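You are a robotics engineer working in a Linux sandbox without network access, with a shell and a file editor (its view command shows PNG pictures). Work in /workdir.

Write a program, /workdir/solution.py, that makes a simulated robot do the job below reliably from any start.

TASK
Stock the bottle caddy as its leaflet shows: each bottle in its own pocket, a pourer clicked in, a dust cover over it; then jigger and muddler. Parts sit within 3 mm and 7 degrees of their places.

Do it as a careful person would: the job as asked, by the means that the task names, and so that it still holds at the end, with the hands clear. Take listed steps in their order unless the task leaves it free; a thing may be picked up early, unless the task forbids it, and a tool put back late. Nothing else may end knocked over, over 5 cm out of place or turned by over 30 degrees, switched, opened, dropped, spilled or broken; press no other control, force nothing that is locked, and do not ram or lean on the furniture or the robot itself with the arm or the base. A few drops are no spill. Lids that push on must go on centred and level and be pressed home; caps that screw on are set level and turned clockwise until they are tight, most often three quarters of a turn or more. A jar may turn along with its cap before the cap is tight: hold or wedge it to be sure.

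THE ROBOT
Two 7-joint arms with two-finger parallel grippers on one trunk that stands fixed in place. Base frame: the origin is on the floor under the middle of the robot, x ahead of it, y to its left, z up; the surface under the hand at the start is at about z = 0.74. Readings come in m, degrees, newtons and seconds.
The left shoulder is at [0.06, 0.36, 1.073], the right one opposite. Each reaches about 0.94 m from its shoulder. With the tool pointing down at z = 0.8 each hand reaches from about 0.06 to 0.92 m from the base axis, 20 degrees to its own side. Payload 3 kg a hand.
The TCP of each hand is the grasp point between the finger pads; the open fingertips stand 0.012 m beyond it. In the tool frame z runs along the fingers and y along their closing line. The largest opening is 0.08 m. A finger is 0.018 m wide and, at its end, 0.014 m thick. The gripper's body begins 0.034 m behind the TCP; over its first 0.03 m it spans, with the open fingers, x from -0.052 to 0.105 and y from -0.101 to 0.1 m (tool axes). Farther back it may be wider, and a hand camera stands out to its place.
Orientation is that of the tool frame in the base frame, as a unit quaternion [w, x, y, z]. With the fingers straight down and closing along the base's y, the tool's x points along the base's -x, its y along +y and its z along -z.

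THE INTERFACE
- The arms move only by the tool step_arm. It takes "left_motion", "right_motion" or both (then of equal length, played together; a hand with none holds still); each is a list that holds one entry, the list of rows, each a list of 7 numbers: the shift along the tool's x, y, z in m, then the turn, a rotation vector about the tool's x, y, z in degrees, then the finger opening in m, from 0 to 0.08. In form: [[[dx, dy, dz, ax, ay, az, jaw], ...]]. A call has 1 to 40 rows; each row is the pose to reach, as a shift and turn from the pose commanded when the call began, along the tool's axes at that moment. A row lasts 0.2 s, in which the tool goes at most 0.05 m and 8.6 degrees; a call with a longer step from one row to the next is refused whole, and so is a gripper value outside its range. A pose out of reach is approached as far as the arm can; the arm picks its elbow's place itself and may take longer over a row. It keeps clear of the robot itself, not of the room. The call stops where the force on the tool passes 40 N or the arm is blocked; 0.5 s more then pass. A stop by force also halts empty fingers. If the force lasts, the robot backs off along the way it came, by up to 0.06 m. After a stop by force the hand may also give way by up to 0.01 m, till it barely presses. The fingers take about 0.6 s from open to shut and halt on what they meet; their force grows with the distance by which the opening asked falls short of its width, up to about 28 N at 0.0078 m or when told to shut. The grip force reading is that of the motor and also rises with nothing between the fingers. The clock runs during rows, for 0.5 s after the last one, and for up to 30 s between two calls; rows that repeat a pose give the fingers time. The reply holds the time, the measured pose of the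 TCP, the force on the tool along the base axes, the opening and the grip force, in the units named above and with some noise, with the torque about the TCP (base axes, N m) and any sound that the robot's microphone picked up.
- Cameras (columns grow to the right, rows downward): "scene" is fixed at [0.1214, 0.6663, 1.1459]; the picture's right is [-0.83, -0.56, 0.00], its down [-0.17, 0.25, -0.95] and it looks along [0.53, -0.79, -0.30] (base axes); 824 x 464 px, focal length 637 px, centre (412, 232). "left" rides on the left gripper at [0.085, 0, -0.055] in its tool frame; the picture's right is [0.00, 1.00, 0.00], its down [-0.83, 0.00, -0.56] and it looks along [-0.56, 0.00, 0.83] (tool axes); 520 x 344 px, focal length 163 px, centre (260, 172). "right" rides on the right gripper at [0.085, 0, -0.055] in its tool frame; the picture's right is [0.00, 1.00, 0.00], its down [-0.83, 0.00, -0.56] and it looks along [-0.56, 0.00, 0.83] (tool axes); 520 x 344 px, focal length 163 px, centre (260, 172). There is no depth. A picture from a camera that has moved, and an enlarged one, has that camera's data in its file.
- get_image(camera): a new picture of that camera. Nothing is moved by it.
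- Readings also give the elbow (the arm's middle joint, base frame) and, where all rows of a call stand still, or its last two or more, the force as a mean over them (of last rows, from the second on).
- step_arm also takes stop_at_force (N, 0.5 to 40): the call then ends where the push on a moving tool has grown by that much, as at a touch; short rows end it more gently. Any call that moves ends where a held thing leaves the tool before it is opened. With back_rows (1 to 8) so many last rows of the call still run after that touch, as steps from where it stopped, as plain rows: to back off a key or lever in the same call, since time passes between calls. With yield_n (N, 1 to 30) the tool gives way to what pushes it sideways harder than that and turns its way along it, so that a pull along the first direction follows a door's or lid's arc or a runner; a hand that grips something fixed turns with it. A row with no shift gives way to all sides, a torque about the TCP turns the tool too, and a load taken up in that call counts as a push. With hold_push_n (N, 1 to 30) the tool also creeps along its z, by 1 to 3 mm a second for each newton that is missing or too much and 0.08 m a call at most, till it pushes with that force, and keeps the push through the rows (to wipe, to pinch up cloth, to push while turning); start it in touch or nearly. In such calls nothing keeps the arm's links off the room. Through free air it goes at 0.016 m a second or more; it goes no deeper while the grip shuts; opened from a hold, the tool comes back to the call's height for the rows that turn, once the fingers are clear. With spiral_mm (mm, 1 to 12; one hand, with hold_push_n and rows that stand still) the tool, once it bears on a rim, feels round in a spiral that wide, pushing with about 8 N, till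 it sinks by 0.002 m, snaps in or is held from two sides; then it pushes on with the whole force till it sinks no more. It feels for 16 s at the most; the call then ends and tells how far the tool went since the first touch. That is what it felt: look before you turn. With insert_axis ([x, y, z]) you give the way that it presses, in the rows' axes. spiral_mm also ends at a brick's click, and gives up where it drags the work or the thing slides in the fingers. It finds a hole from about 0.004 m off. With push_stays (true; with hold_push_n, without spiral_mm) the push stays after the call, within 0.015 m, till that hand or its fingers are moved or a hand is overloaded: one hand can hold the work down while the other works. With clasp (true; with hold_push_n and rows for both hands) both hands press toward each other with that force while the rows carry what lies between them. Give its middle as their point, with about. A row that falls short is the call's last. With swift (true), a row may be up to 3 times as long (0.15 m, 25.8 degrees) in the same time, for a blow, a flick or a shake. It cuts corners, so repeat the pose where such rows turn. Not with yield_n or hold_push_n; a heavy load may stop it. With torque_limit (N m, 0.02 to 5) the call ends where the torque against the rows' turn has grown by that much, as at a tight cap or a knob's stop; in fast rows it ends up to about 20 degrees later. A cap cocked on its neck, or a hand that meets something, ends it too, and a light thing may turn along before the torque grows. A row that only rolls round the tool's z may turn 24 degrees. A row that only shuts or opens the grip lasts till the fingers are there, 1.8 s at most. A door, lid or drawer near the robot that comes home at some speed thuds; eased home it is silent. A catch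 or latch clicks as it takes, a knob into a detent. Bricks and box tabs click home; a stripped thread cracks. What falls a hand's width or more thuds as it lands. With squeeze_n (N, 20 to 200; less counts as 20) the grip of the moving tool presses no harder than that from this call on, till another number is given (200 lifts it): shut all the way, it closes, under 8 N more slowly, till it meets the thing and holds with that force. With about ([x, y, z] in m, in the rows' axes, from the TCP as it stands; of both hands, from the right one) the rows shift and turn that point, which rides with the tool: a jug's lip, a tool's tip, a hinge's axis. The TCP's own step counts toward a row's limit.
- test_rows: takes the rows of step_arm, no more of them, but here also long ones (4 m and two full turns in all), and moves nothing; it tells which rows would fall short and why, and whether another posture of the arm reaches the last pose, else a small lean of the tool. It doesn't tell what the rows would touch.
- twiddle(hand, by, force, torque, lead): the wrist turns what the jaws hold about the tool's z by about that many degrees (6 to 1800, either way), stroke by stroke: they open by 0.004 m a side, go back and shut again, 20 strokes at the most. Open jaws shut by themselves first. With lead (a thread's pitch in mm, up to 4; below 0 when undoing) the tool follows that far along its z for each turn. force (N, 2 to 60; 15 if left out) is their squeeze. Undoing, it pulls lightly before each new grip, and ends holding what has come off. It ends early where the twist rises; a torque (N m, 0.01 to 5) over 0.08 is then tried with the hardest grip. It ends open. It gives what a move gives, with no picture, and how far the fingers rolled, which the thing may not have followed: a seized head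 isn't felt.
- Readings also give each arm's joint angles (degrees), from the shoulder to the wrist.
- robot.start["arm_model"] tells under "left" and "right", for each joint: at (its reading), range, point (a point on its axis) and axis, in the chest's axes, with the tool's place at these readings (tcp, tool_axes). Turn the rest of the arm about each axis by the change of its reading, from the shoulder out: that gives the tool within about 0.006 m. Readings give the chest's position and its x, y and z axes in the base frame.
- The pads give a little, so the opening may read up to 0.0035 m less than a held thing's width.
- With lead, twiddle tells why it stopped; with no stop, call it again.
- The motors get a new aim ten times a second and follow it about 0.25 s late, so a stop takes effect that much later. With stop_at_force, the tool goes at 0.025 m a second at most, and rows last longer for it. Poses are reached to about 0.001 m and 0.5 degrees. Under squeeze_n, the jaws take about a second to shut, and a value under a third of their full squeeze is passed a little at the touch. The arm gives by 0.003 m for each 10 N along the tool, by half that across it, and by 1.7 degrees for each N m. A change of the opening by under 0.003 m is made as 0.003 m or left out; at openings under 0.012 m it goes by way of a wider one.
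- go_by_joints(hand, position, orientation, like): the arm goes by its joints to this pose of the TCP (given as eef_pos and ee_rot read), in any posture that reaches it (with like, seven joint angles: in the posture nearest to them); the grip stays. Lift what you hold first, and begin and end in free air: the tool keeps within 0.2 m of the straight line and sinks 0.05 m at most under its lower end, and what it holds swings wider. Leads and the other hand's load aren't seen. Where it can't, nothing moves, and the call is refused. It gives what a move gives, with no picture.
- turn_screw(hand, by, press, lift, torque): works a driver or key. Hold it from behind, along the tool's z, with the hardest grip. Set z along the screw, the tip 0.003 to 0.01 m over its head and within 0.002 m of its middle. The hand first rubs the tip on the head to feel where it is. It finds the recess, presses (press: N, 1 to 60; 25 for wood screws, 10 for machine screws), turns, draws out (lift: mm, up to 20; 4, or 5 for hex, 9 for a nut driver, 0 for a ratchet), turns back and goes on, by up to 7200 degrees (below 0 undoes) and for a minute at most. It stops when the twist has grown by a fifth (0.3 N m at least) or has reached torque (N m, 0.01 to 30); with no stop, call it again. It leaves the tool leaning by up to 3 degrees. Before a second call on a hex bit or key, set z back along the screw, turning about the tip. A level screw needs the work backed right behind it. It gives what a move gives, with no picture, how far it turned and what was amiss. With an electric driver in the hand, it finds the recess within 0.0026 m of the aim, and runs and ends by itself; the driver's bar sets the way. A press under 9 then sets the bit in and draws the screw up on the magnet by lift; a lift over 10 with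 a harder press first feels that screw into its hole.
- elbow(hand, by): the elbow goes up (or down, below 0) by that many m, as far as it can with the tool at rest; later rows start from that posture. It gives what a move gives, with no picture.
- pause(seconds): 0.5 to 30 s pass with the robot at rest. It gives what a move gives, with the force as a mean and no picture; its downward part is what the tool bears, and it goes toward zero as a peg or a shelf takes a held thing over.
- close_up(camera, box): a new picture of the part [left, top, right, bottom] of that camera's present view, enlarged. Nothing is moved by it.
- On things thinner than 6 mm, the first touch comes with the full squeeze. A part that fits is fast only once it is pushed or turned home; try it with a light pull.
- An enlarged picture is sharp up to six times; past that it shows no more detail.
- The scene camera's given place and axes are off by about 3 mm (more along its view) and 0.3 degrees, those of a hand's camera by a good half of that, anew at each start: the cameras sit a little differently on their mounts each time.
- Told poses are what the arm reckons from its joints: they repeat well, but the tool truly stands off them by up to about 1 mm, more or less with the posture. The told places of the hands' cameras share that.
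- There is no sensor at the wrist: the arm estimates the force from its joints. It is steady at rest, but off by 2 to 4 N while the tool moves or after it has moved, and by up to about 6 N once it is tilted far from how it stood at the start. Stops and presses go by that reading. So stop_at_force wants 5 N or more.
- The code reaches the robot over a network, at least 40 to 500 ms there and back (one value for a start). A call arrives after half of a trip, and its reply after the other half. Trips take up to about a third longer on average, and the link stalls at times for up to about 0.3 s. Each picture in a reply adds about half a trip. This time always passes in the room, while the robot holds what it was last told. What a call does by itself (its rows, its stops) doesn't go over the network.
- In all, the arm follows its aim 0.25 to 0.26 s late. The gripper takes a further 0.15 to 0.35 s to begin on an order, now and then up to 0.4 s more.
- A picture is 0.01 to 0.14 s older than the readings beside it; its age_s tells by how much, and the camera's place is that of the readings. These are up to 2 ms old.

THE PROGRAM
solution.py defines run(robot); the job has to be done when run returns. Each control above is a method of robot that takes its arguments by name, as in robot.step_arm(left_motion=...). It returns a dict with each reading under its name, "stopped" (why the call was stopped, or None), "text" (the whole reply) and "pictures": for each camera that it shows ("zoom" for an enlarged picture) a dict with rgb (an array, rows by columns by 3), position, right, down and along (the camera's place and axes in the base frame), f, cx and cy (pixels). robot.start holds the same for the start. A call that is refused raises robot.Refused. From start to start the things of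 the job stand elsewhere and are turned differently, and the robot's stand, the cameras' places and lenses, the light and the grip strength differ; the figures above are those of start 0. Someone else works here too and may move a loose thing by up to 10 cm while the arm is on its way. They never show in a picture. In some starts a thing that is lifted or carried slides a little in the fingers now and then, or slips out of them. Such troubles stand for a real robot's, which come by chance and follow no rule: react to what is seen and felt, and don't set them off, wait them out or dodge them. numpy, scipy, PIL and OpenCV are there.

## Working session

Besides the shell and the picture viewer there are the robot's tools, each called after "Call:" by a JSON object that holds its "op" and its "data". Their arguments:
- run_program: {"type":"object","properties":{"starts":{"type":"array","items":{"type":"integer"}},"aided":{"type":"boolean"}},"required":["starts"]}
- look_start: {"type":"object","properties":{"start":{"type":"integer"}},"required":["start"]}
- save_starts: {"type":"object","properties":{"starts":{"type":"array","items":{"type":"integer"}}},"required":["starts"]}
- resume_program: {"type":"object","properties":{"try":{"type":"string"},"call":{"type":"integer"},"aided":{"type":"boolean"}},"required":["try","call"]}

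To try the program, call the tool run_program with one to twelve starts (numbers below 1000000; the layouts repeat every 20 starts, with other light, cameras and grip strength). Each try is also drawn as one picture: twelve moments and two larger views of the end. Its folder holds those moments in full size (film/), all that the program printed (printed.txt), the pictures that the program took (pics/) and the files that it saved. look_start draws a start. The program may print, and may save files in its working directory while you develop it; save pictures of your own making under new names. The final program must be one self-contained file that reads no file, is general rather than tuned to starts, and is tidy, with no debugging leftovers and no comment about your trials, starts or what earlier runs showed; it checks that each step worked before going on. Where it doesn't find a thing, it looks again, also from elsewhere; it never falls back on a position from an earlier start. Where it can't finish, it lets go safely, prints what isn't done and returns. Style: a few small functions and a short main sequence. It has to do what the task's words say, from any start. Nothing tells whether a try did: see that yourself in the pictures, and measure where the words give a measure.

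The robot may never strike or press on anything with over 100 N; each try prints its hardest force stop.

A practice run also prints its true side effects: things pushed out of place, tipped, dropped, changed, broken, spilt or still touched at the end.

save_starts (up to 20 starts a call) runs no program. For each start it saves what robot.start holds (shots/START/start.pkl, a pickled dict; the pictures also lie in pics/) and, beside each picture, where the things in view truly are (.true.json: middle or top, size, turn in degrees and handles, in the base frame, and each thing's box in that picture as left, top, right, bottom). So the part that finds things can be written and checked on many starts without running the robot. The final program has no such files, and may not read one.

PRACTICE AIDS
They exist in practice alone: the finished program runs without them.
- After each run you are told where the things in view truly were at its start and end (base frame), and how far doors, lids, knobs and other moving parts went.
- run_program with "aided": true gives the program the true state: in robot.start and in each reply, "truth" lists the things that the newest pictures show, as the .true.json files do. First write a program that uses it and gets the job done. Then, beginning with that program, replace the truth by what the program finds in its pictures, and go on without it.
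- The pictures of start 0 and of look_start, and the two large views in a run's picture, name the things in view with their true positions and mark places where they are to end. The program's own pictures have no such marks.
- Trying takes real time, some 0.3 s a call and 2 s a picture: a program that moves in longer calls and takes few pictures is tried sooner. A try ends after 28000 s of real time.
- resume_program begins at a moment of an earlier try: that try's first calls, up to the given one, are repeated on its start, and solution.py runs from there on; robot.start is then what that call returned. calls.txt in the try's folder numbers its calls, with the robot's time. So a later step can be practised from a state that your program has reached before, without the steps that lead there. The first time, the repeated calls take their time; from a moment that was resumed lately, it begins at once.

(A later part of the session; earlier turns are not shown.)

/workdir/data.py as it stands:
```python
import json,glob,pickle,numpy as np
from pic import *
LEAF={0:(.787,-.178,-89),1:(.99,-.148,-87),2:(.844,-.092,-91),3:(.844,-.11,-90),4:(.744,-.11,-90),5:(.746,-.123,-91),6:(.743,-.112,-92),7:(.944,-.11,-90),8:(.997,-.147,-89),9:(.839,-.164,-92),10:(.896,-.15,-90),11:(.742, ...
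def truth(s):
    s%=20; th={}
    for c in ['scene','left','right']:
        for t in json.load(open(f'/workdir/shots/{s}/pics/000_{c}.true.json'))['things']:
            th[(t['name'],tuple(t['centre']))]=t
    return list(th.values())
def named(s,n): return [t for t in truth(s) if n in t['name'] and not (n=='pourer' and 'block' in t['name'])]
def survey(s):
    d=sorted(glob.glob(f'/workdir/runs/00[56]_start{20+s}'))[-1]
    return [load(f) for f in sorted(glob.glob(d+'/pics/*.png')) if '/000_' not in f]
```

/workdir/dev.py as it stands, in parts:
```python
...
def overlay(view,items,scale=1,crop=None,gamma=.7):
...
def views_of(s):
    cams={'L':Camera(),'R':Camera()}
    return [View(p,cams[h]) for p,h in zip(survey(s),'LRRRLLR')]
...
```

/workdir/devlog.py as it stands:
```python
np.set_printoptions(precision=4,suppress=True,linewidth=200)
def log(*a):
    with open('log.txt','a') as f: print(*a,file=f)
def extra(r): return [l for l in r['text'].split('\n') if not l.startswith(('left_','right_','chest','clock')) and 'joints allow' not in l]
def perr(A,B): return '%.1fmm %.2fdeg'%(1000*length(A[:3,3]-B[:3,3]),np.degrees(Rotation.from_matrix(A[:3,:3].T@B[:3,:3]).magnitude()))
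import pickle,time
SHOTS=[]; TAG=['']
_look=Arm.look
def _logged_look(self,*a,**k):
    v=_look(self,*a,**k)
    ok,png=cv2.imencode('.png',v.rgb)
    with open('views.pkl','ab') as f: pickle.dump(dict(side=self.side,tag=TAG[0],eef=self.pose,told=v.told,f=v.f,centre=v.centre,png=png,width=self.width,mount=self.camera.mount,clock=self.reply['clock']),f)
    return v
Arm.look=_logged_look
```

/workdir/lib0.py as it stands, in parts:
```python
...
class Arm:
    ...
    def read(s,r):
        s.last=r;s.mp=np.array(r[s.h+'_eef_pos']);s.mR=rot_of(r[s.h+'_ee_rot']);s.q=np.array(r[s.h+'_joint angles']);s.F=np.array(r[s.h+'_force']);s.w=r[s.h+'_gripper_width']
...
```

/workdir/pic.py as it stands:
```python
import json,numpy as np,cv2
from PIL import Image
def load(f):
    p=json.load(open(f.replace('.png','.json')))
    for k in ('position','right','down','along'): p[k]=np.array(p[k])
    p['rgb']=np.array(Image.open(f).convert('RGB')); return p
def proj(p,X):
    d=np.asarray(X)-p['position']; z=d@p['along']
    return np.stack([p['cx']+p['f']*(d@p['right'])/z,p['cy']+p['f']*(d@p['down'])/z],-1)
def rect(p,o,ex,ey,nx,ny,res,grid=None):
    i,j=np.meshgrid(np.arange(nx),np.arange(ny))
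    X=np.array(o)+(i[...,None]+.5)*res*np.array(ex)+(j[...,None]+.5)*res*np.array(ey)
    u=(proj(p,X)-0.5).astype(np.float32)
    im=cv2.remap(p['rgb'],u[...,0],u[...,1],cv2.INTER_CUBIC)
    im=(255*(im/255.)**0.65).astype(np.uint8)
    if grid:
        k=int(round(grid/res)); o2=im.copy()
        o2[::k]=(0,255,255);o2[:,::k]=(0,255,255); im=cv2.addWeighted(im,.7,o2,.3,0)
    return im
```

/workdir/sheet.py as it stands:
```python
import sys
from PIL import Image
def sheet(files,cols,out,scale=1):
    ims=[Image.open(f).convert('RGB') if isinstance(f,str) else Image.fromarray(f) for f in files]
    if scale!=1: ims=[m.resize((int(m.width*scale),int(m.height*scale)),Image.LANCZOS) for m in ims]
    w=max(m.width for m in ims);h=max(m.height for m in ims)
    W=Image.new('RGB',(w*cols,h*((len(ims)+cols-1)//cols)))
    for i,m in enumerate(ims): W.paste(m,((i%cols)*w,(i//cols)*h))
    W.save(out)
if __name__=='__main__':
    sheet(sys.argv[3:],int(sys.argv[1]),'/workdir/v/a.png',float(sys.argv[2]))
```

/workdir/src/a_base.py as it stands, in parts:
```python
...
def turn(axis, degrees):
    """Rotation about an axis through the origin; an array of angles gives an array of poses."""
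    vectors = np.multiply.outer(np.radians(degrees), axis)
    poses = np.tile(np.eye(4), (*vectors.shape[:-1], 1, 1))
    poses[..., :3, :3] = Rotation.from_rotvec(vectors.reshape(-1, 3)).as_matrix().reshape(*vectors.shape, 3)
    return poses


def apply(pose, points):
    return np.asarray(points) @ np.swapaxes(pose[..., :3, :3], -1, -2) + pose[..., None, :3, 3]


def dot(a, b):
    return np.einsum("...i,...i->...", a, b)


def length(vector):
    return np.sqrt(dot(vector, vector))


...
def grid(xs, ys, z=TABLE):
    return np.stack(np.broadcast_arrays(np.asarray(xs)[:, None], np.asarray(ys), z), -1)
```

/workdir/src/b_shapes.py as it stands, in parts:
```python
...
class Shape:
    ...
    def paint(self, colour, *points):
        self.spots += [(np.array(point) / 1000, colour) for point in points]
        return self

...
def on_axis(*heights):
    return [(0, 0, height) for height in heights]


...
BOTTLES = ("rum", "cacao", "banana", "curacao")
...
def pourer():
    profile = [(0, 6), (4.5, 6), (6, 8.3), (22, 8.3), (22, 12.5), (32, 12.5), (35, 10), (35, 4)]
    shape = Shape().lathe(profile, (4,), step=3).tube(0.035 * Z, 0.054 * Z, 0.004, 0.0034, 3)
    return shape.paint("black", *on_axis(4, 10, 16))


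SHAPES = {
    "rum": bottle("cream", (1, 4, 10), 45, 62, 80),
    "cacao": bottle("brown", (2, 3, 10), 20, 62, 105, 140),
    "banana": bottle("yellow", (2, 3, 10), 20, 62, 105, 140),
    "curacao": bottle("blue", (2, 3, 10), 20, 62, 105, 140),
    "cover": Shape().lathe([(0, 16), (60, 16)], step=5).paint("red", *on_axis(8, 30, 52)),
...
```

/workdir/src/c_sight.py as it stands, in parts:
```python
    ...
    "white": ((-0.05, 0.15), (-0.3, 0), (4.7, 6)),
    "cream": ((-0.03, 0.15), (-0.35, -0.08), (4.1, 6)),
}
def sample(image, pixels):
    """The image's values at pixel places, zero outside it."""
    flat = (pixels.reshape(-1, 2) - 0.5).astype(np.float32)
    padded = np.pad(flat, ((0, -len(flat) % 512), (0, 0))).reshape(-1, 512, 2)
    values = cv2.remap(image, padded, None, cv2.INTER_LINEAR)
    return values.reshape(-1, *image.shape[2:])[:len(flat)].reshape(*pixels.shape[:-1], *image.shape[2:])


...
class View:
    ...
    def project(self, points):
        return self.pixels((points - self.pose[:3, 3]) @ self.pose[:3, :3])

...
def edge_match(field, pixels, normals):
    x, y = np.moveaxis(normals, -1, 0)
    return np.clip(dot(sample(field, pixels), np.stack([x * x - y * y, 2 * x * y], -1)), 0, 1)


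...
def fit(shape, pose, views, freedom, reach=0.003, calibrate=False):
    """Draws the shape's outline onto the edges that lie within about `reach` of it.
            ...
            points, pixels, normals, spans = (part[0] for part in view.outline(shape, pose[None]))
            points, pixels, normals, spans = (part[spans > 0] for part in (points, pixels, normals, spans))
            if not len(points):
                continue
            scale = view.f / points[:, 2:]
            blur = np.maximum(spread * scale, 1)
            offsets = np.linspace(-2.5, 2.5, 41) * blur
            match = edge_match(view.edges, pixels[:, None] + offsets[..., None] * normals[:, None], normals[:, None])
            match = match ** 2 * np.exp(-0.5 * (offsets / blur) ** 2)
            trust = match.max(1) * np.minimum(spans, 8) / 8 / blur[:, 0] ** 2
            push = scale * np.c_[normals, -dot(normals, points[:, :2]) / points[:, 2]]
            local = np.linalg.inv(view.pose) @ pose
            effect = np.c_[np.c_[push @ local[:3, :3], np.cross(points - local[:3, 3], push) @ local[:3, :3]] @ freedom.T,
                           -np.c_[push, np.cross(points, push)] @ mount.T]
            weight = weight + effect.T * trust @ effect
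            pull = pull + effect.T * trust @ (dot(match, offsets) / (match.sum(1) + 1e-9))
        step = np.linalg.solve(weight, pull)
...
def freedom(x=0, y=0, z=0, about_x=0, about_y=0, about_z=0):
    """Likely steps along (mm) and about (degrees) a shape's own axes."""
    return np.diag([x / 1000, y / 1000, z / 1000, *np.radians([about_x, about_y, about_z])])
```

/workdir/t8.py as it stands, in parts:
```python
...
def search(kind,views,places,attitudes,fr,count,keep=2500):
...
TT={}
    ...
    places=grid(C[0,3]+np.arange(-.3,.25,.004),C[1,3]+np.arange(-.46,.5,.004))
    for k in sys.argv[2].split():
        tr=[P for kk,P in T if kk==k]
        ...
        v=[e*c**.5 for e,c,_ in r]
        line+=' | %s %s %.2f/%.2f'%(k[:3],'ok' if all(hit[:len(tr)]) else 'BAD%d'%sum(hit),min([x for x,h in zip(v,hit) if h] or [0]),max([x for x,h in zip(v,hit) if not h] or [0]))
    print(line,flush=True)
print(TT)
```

```bash
cd /workdir; python3 - <<'E'
s=open('/workdir/src/c_sight.py').read()
s=s.replace("return np.clip(dot(sample(field, pixels), np.stack([x * x - y * y, 2 * x * y], -1)), 0, 1)","return np.clip(dot(sample(field, pixels), np.stack([x * x - y * y, 2 * x * y], -1)), -1, 1)")
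s=s.replace("match = match ** 2 * np.exp","match = np.maximum(match, 0) ** 2 * np.exp")
s=s.replace('''    "cream": (''','''    "light": ((-0.3, 0.5), (-1.3, 0.3), (3.7, 6)),
    "cream": (''')
open('/workdir/src/c_sight.py','w').write(s)
s=open('/workdir/src/b_shapes.py').read()
s=s.replace('''shape.paint("black", *on_axis(4, 10, 16))''','''shape.paint("black", *on_axis(4, 10, 16)).paint("light", *on_axis(28))''')
open('/workdir/src/b_shapes.py','w').write(s)
s=open('t8.py').read()
s=s.replace("    for k in sys.argv[2].split():","""    places=places.reshape(-1,3)
    for VV in (V[1:4]+V[6:],V[:1]+V[4:6]): fit(SHAPES['caddy'],C0,VV,freedom(.3,.3,0,0,0,.5),.003,True)
    loc=apply(np.linalg.inv(C),places); places=places[(abs(loc[:,0])>.08)|(abs(loc[:,1])>.158)]
    rl=search('leaflet',V[:2],grid(C[0,3]+np.arange(.05,.2,.005),np.arange(-.4,.8,.005)),turn(Z,np.arange(-6,7,2)),freedom(8,8,0,0,0,3),1,1500)
    rl+=search('leaflet',V[:2],np.array([p for p in grid(C[0,3]+np.arange(.05,.2,.005),np.arange(-.4,.8,.005)).reshape(-1,3) if abs(p[1]-rl[0][2][1,3])>.42]),turn(Z,np.arange(-6,7,2)),freedom(8,8,0,0,0,3),1,1500)
    for e,c,P in rl:
        loc=apply(np.linalg.inv(P),places); places=places[(loc[:,0]<-.008)|(abs(loc[:,1])>.22)]
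    line+=' leaf %s'%[round(P[1,3]-(LEAF[s] or [0,0])[1],2).item() for _,_,P in rl]
    rb=search('block',V[2:],places,turn(Z,np.arange(-24,25,4)),freedom(4,4,0,0,0,3),2,1500)
    Pm=[P for k,P in T if k=='muddler'][0]
    line+=' blk %.0f %.2f/%.2f'%(1000*length(apply(rb[0][2],[(.06,0,.01)])[0]-Pm[:3,3]),rb[0][0]*rb[0][1]**.5,rb[1][0]*rb[1][1]**.5)
    for k in sys.argv[2].split():""")
s=s.replace("        hit=[","        for _,_,P in r[:len(tr)]: places=places[length((places-P[:3,3])[:,:2])>(.035 if k in BOTTLES else .02)]\n        hit=[")
s=s.replace("line+=' | %s","FALSE.extend([(s,k,P[:2,3].round(3),round(x,2)) for (_,_,P),x,h in zip(r[:len(tr)],v,hit) if not h]); line+=' | %s").replace("TT={}","TT={};FALSE=[]").replace("print(TT)","print(FALSE)")
open('t8.py','w').write(s)
E
K="cover banana curacao cacao jigger muddler pourer rum"; (python3 t8.py "range(10)" "$K" > o1.txt &  python3 t8.py "range(10,20)" "$K" > o2.txt; wait); cat o1.txt o2.txt | sed 's/ ok / /g; s/0\././g; s/np.float64//g; s/array//g'
```

```text
 0 caddy 2 .24/.07 leaf [.74, -.0] blk 1 .40/.16 | cov .31/.09 | ban .45/.10 | cur .40/.09 | cac .27/.03 | jig .36/.13 | mud .23/.14 | pou .19/.11 | rum .17/.11
 1 caddy 3 .19/.06 leaf [.69, -.0] blk 1 .39/.18 | cov .42/.12 | ban .32/.08 | cur .36/.07 | cac .31/.05 | jig .17/.14 | mud BAD0 .00/.23 | pou BAD3 .16/.11 | rum BAD0 .00/.13
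 2 caddy 1 .21/.09 leaf [.7, .0] blk 1 .39/.15 | cov .34/.09 | ban .40/.09 | cur .30/.04 | cac .31/.10 | jig .37/.13 | mud .26/.13 | pou .14/.12 | rum .25/.10
 3 caddy 3 .22/.09 leaf [.72, .0] blk 1 .43/.22 | cov .39/.10 | ban .47/.08 | cur .39/.11 | cac .33/.06 | jig .39/.12 | mud .30/.16 | pou BAD3 .19/.16 | rum .30/.10
 4 caddy 4 .18/.08 leaf [.72, .0] blk 1 .42/.15 | cov .41/.14 | ban .50/.08 | cur .35/.14 | cac .26/.13 | jig .45/.17 | mud .21/.21 | pou BAD3 .11/.23 | rum .30/.16
 5 caddy 2 .24/.06 leaf [.0, .73] blk 0 .41/.17 | cov .44/.06 | ban .32/.12 | cur .35/.10 | cac .34/.09 | jig .31/.14 | mud .22/.22 | pou BAD4 .14/.15 | rum .27/.13
 6 caddy 4 .24/.10 leaf [.72, .0] blk 1 .41/.17 | cov .42/.04 | ban .45/.09 | cur .34/.06 | cac .35/.10 | jig .33/.16 | mud .20/.19 | pou BAD3 .21/.21 | rum .30/.14
 7 caddy 1 .22/.09 leaf [.72, -.0] blk 0 .41/.16 | cov .40/.08 | ban .46/.10 | cur .28/.14 | cac .30/.14 | jig .22/.13 | mud .29/.20 | pou .15/.13 | rum .30/.13
 8 caddy 2 .16/.07 leaf [.7, .0] blk 0 .40/.07 | cov BAD4 .00/.07 | ban .42/.14 | cur .35/.05 | cac .29/.05 | jig .37/.10 | mud .28/.12 | pou BAD3 .17/.15 | rum BAD0 .00/.12
 9 caddy 4 .22/.11 leaf [.67, .0] blk 1 .41/.15 | cov .46/.07 | ban .31/.07 | cur .35/.08 | cac .30/.06 | jig .31/.15 | mud .25/.13 | pou .22/.12 | rum .30/.12
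[(1, 'muddler', ([ .859, -.437]), (.23)), (1, 'pourer', ([ .943, -.449]), (.11)), (1, 'rum', ([ .637, -.152]), (.13)), (3, 'pourer', ([ .434, -.254]), (.16)), (4, 'pourer', ([ .414, -.458]), (.23)), (4, 'pourer', ([ .811, -.538]), (.14)), (5, 'pourer', ([ .798, -.538]), (.15)), (6, 'pourer', ([ .359, -.429]), (.21)), (8, 'cover', ([ .672, -.051]), (.07)), (8, 'pourer', ([ .908, -.579]), (.15)), (8, 'rum', ([ .533, -.496]), (.12))]
10 caddy 2 .25/.08 leaf [.71, -.0] blk 0 .38/.16 | cov .39/.07 | ban .43/.13 | cur .39/.07 | cac .32/.05 | jig .27/.11 | mud .26/.13 | pou .16/.13 | rum .28/.09
11 caddy 1 .19/.07 leaf [.65, -.0] blk 1 .41/.17 | cov .32/.06 | ban .34/.05 | cur .37/.07 | cac .26/.09 | jig .29/.12 | mud .26/.14 | pou .16/.14 | rum .28/.13
12 caddy 3 .21/.09 leaf [.61, -.09] blk 0 .38/.15 | cov .38/.06 | ban .44/.07 | cur .34/.04 | cac .31/.07 | jig .33/.12 | mud .24/.15 | pou .15/.12 | rum .22/.14
13 caddy 3 .20/.09 leaf [.68, .0] blk 2 .40/.16 | cov .37/.12 | ban .32/.09 | cur .35/.14 | cac .34/.07 | jig .30/.17 | mud .20/.11 | pou BAD3 .18/.18 | rum .28/.11
14 caddy 5 .23/.10 leaf [.73, .12] blk 0 .39/.18 | cov .45/.06 | ban BAD0 .00/.06 | cur .34/.07 | cac .34/.07 | jig .32/.13 | mud .26/.18 | pou BAD4 .12/.14 | rum .33/.13
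15 caddy 2 .26/.11 leaf [.0, .72] blk 2 .34/.12 | cov .36/.06 | ban .35/.08 | cur .36/.05 | cac .20/.10 | jig .34/.16 | mud .17/.15 | pou BAD3 .15/.13 | rum .25/.11
16 caddy 3 .19/.09 leaf [.72, .0] blk 1 .40/.17 | cov .40/.10 | ban .45/.05 | cur .18/.16 | cac .26/.09 | jig .44/.10 | mud .23/.14 | pou .17/.12 | rum .28/.10
17 caddy 3 .23/.08 leaf [.72, .0] blk 1 .38/.16 | cov .42/.09 | ban .39/.07 | cur .38/.06 | cac .26/.07 | jig .31/.15 | mud .22/.13 | pou BAD3 .18/.13 | rum .30/.11
18 caddy 3 .23/.10 leaf [.72, .0] blk 1 .41/.15 | cov .43/.08 | ban .46/.12 | cur .37/.07 | cac .36/.04 | jig .34/.10 | mud .22/.16 | pou BAD2 .17/.20 | rum .29/.10
19 caddy 3 .25/.08 leaf [.0, .71] blk 1 .40/.06 | cov .40/.09 | ban .48/.08 | cur .39/.10 | cac .40/.08 | jig .35/.19 | mud .33/.23 | pou .22/.15 | rum .37/.16
[(13, 'pourer', ([ .766, -.398]), (.18)), (14, 'banana', ([.361, .17 ]), (.06)), (14, 'pourer', ([ .583, -.636]), (.14)), (15, 'pourer', ([.817, .296]), (.13)), (17, 'pourer', ([ .544, -.337]), (.13)), (18, 'pourer', ([ .627, -.433]), (.2)), (18, 'pourer', ([ .945, -.548]), (.13))]
```

```bash
cd /workdir
cat > t9.py <<'E'
exec(open('dev.py').read())
POUR=pickle.load(open('pourers.pkl','rb'))
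ims=[]
for s,xy in ((3,(.434,-.254)),(4,(.414,-.458)),(6,(.359,-.429)),(13,(.766,-.398)),(18,(.627,-.433)),(17,(.544,-.337)),(1,(.9,-.44)),(15,(.6,-.42))):
    V=views_of(s)
    for v in (V[2],V[3],V[6]):
        im=overlay(v,[(SHAPES['pourer'],P) for P in POUR[s]],3)
        u=v.project(np.array([(*xy,.75)]))[0][0]*3
        ims.append(cv2.getRectSubPix(im,(300,300),tuple(map(float,u))))
sheet(ims,6,'v/a.png')
E
python3 t9.py; python3 -c "
from data import *
print([t for t in truth(14) if 'banana' in t['name'] or 'caddy' in t['name']])"
```

```text
[{'name': 'bottle caddy', 'centre': [0.492, -0.26, 0.765], 'size': [0.304, 0.148, 0.051], 'yaw': -90.0, 'tilt': 0, 'foot_top_z': [0.74, 0.791], 'box': [306, 142, 455, 202]}, {'name': 'banana liqueur bottle', 'centre': [0.67, 0.02, 0.82], 'size': [0.048, 0.048, 0.16], 'yaw': 101.0, 'tilt': 0, 'foot_top_z': [0.74, 0.9], 'box': [432, 212, 509, 274]}]
```

View /workdir/v/a.png

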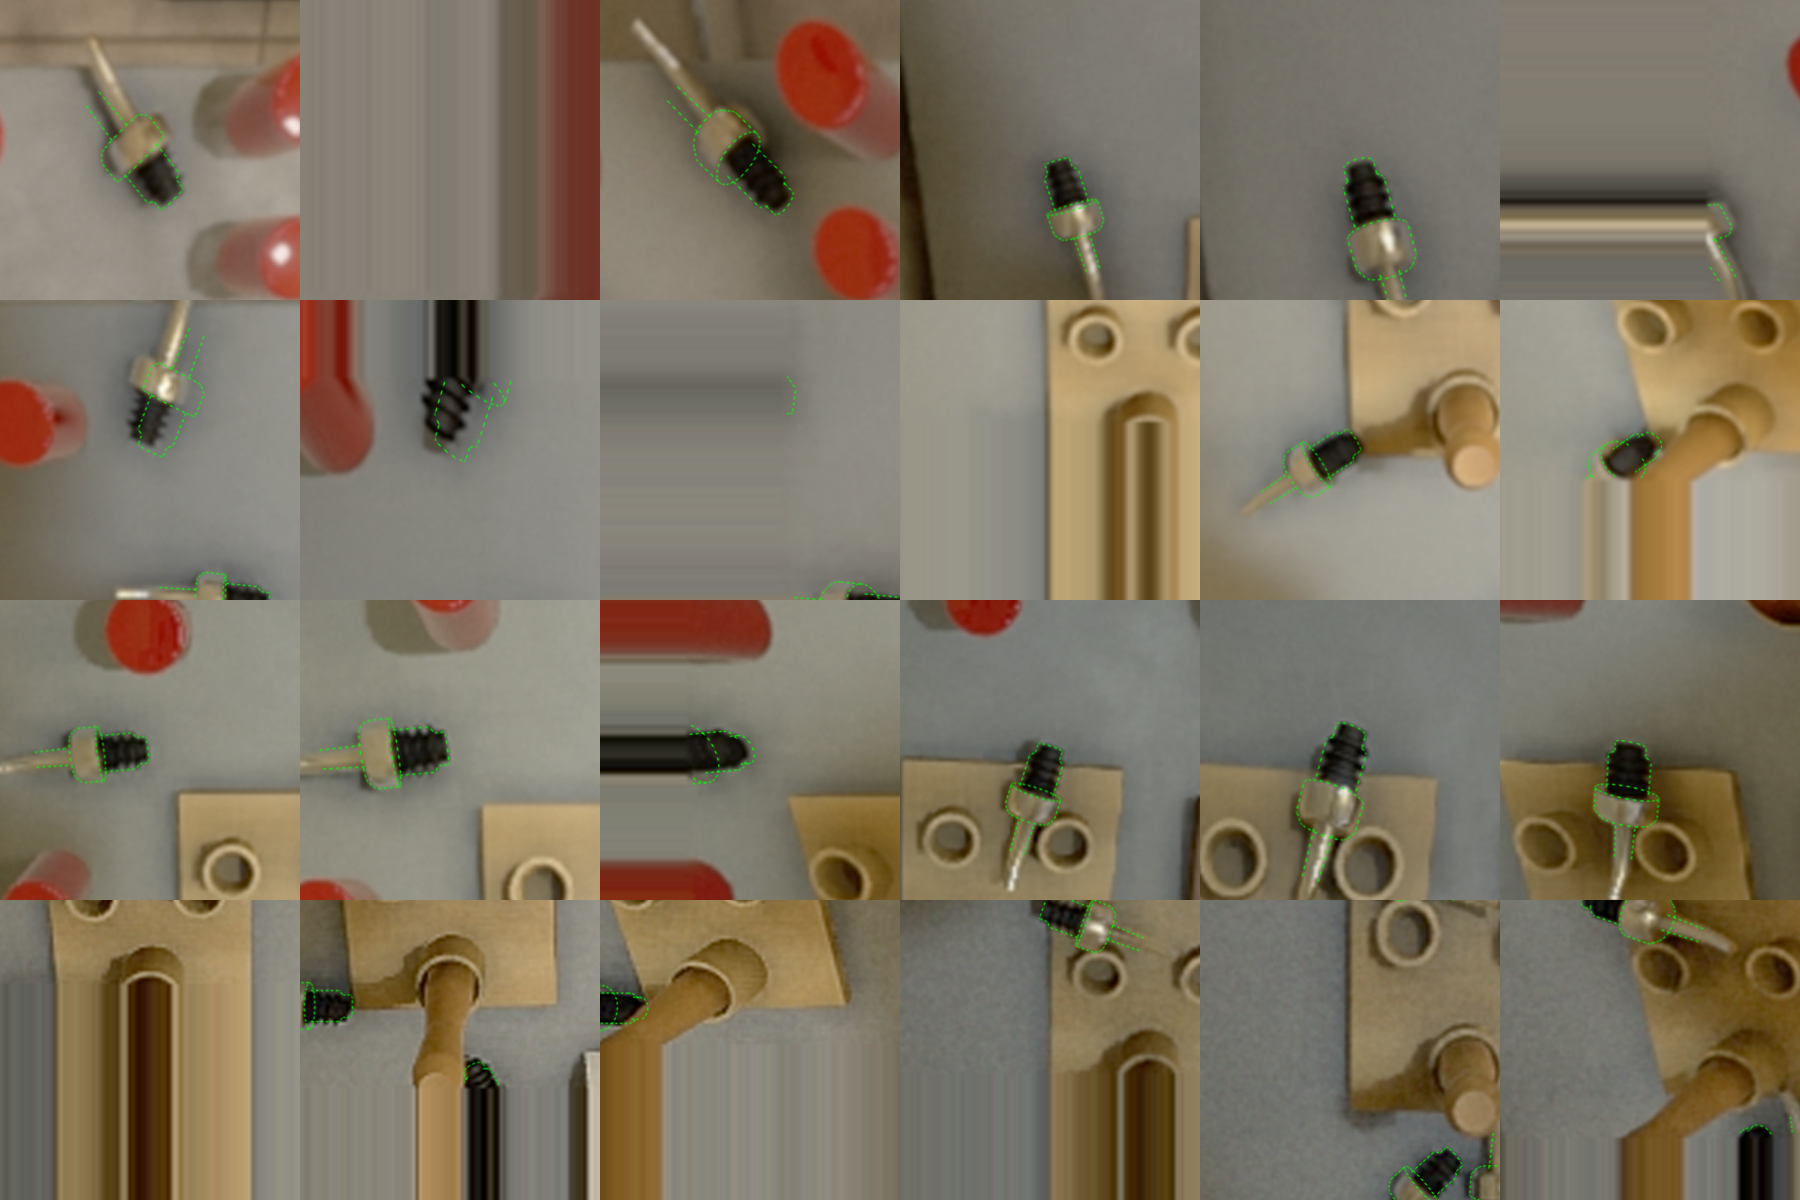

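```bash
cd /workdir && ls && cat build.sh && cat src/a_base.py src/b_shapes.py
```

```text
build.sh
colstat.py
data.py
dev.py
devlog.py
lib0.py
o1.txt
o2.txt
pic.py
pics
pourers.pkl
probe.py
runs
sheet.py
shots
solution.py
src
start0
t1.py
t2.py
t3.py
t4.py
t5.py
t6.py
t7.py
t8.py
t9.py
v
#!/bin/sh
# build.sh probe.py : modules + dev log + a probe;  build.sh : the real program
cd /workdir
if [ -n "$1" ]; then cat src/[a-y]_*.py devlog.py "$@" > solution.py; else cat src/[a-z]_*.py > solution.py; fi
python3 -c "compile(open('solution.py').read(),'s','exec')"
"""Stocks the bottle caddy: bottles, pourers, dust covers, then jigger and muddler.

Lengths are in m (shape tables in mm), angles in degrees, poses are 4 x 4 matrices in the base frame.
A thing's pose has its origin in the middle of its foot and its z along its axis.
"""
import itertools

import cv2
import numpy as np
from scipy.spatial.transform import Rotation

TABLE = 0.74
X, Y, Z = np.eye(3)


class Trouble(Exception):
    """A step did not go as planned."""


def shift(x, y=None, z=None):
    """A move by a vector or by three numbers; an array of vectors gives an array of poses."""
    vectors = np.asarray(x if y is None else (x, y, z))
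    poses = np.tile(np.eye(4), (*vectors.shape[:-1], 1, 1))
    poses[..., :3, 3] = vectors
    return poses


def turn(axis, degrees):
    """Rotation about an axis through the origin; an array of angles gives an array of poses."""
    vectors = np.multiply.outer(np.radians(degrees), axis)
    poses = np.tile(np.eye(4), (*vectors.shape[:-1], 1, 1))
    poses[..., :3, :3] = Rotation.from_rotvec(vectors.reshape(-1, 3)).as_matrix().reshape(*vectors.shape, 3)
    return poses


def apply(pose, points):
    return np.asarray(points) @ np.swapaxes(pose[..., :3, :3], -1, -2) + pose[..., None, :3, 3]


def dot(a, b):
    return np.einsum("...i,...i->...", a, b)


def length(vector):
    return np.sqrt(dot(vector, vector))


def unit(vector):
    return vector / (length(vector)[..., None] + 1e-12)


def angle(a, b):
    return np.degrees(np.arccos(np.clip(dot(unit(a), unit(b)), -1, 1)))


def grid(xs, ys, z=TABLE):
    return np.stack(np.broadcast_arrays(np.asarray(xs)[:, None], np.asarray(ys), z), -1)


# ---------------------------------------------------------------- the shapes of the things

class Shape:
    """The edges and colours by which a thing is known, and the space that it fills."""

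    def __init__(self):
        self.edges = np.zeros((0, 13))  # point, tangent, the normals of both faces, whether drawn by colour or shade
        self.limbs = np.zeros((0, 8))   # slices of round surfaces: middle, step along the axis, radius, slope
        self.discs = []                 # slices that can hide other edges: middle, radius
        self.spots = []                 # point, colour
        self.solids = []                # convex clouds of points

    def lathe(self, profile, drawn=(), at=(0, 0, 0), step=7):
        """Adds a round body. The profile's (height, radius) go up its outside and down its inside."""
        profile = np.array([(profile[0][0], 0), *profile, (profile[-1][0], 0)]) / 1000
        at, steps = np.array(at) / 1000, np.diff(profile, axis=0)
        for k, (height, radius) in enumerate(profile[1:-1]):
            before, after = unit(steps[k]), unit(steps[k + 1])
            count = max(10, int(2000 * np.pi * radius / step))
            out = turn(Z, np.arange(count) * 360 / count)[:, :3, 0]
            if before[0] * after[1] - before[1] * after[0] < 1e-6:
                self.edges = np.r_[self.edges, np.c_[
                    at + height * Z + radius * out, np.cross(Z, out) * 2 * np.pi * radius / count,
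                    before[0] * out - before[1] * Z, after[0] * out - after[1] * Z, [k in drawn] * count]]
                self.discs.append((at + height * Z, radius))
            if steps[k + 1][0] > 0:
                self.tube(at + height * Z, at + profile[k + 2][0] * Z, radius, profile[k + 2][1], step)
        return self

    def tube(self, start, end, first, last, step):
        span = length(end - start)
        count = int(np.ceil(1000 * span / step))
        share = (np.arange(count)[:, None] + 0.5) / count
        self.limbs = np.r_[self.limbs, np.c_[start + share * (end - start), [(end - start) / count] * count,
                                             first + share * (last - first), [(last - first) / span] * count]]
        out = turn(Z, np.arange(0, 360, 30))[:, :3, 0]
        self.solids.append(np.r_[start + first * out, end + last * out])
        return self

    def slab(self, corners, thickness=0, step=12):
        """Adds a plate, given its upper face's corners counterclockwise."""
        corners = np.array(corners) / 1000
        for a, b in zip(corners, np.roll(corners, -1, 0)):
            count = int(np.ceil(1000 * length(b - a) / step))
            points = a + (np.arange(count)[:, None] + 0.5) / count * (b - a)
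            for depth, face in ((0, Z), (thickness / 1000, -Z)):
                rest = [*(b - a) / count, *face, *np.cross(unit(b - a), Z), 0]
                self.edges = np.r_[self.edges, np.c_[points - depth * Z, [rest] * count]]
        self.solids.append(corners)
        return self

    def paint(self, colour, *points):
        self.spots += [(np.array(point) / 1000, colour) for point in points]
        return self

    def outline(self, eyes):
        """Points, tangents and visibility of the edges that show from each eye (all in the shape's frame)."""
        eyes, edges, limbs = eyes[:, None], self.edges, self.limbs
        first, second = (dot(edges[:, k:k + 3], eyes - edges[:, :3]) > 0 for k in (6, 9))
        shown = [(first != second) | (first & (edges[:, 12] > 0))]
        points, tangents = ([np.broadcast_to(edges[:, k:k + 3], (*first.shape, 3))] for k in (0, 3))
        axis, sight = unit(limbs[:, 3:6]), eyes - limbs[:, :3]
        across = sight - dot(sight, axis)[..., None] * axis
        cos = ((limbs[:, 6] + limbs[:, 7] * dot(sight, axis)) / (length(across) + 1e-9))[..., None]
        for side in (-1, 1):
            out = cos * unit(across) + side * np.sqrt(np.clip(1 - cos ** 2, 0, 1)) * np.cross(axis, unit(across))
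            points.append(limbs[:, :3] + limbs[:, 6:7] * out)
            tangents.append((axis + limbs[:, 7:8] * out) * length(limbs[:, 3:6])[:, None])
            shown.append(abs(cos[..., 0]) < 1)
        points, tangents, shown = (np.concatenate(part, 1) for part in (points, tangents, shown))
        rays = eyes - points
        for middle, radius in self.discs:
            way = (middle[2] - points[..., 2]) / (rays[..., 2] + 1e-12)
            shown &= (way < 1e-3) | (length(points + way[..., None] * rays - middle) > radius - 0.0002)
        return points, tangents, shown


def rectangle(depth, width, z, x=0, y=0):
    return [(x + a * depth / 2, y + b * width / 2, z) for a, b in ((-1, -1), (1, -1), (1, 1), (-1, 1))]


def on_axis(*heights):
    return [(0, 0, height) for height in heights]


def ring(foot, top, outer, inner):
    return [(foot, outer), (top, outer), (top, inner), (foot, inner)]


def bottle(colour, drawn, *heights):
    profile = [(0, 24), (35, 24), (37.6, 24), (87.6, 24), (90, 24), (100, 24), (125, 12.5), (155, 12.5),
               (155, 15.5), (160, 15.5), (160, 10.3), (140, 10.3)]
    return Shape().lathe(profile, drawn).paint(colour, *on_axis(*heights))


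BOTTLES = ("rum", "cacao", "banana", "curacao")
POCKETS = dict(zip(BOTTLES, [(38.1, y, 16) for y in (111.6, 37.2, -37.2, -111.6)]))
SEATS = {**POCKETS, "jigger": (-45.2, 75, 16), "muddler": (-45, -75, 16)}
MUDDLER_STAND = (60, 0, 10)


def caddy():
    shape = Shape().slab(rectangle(147, 304, 16), 15)
    for (x, y, z), colour in zip(POCKETS.values(), ("white", None, "yellow", "blue")):
        shape.lathe(ring(z, 49.6, 28.5, 26.9), (1, 2), (x, y, 0), 9).paint("black", (x, y, 45))
        if colour:
            shape.slab(rectangle(13.8, 57.4, z, 1.8, y), step=6).paint(colour, (2, y - 25, z), (2, y + 25, z))
    shape.lathe(ring(16, 24, 21.6, 20), (1, 2), (*SEATS["jigger"][:2], 0))
    return shape.lathe(ring(16, 51, 16.2, 14.6), (1, 2), (*SEATS["muddler"][:2], 0))


def block():
    shape = Shape().slab(rectangle(170, 110, 10), 10)
    for x, y in itertools.product((-50, 5), (-28, 28)):
        shape.lathe(ring(10, 25, 14, 10.3), (1, 2), (x, y, 0))
    shape.lathe(ring(10, 40, 17.5, 13.2), (1,), (*MUDDLER_STAND[:2], 0))
    return shape.paint("wood", *itertools.product((-76, -22, 34, 76), (-46, 46), [10]))


def pourer():
    profile = [(0, 6), (4.5, 6), (6, 8.3), (22, 8.3), (22, 12.5), (32, 12.5), (35, 10), (35, 4)]
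    shape = Shape().lathe(profile, (4,), step=3).tube(0.035 * Z, 0.054 * Z, 0.004, 0.0034, 3)
    return shape.paint("black", *on_axis(4, 10, 16)).paint("light", *on_axis(28))


SHAPES = {
    "rum": bottle("cream", (1, 4, 10), 45, 62, 80),
    "cacao": bottle("brown", (2, 3, 10), 20, 62, 105, 140),
    "banana": bottle("yellow", (2, 3, 10), 20, 62, 105, 140),
    "curacao": bottle("blue", (2, 3, 10), 20, 62, 105, 140),
    "cover": Shape().lathe([(0, 16), (60, 16)], step=5).paint("red", *on_axis(8, 30, 52)),
    "jigger": Shape().lathe([(0, 18), (30, 9.3), (75, 21), (75, 20), (32, 8)], (2,), step=5)
                     .paint("brass", *on_axis(8, 30, 55)),
    "muddler": Shape().lathe([(0, 12), (32, 12), (85, 8), (124, 11), (135, 7)], step=5)
                      .paint("wood", *on_axis(45, 70, 95, 122)),
    "pourer": pourer(),
    "spout": pourer().tube(0.054 * Z, 0.074 * Z + 0.006 * X, 0.0034, 0.0025, 2),
    "caddy": caddy(),
    "block": block(),
    "leaflet": Shape().slab([(0, -211, 2), (149, -211, 266), (149, 211, 266), (0, 211, 2)])
                      .paint("white", *[(x, y, 1.78 * x) for x in (8, 60, 140) for y in (-200, 200)]),
}
```

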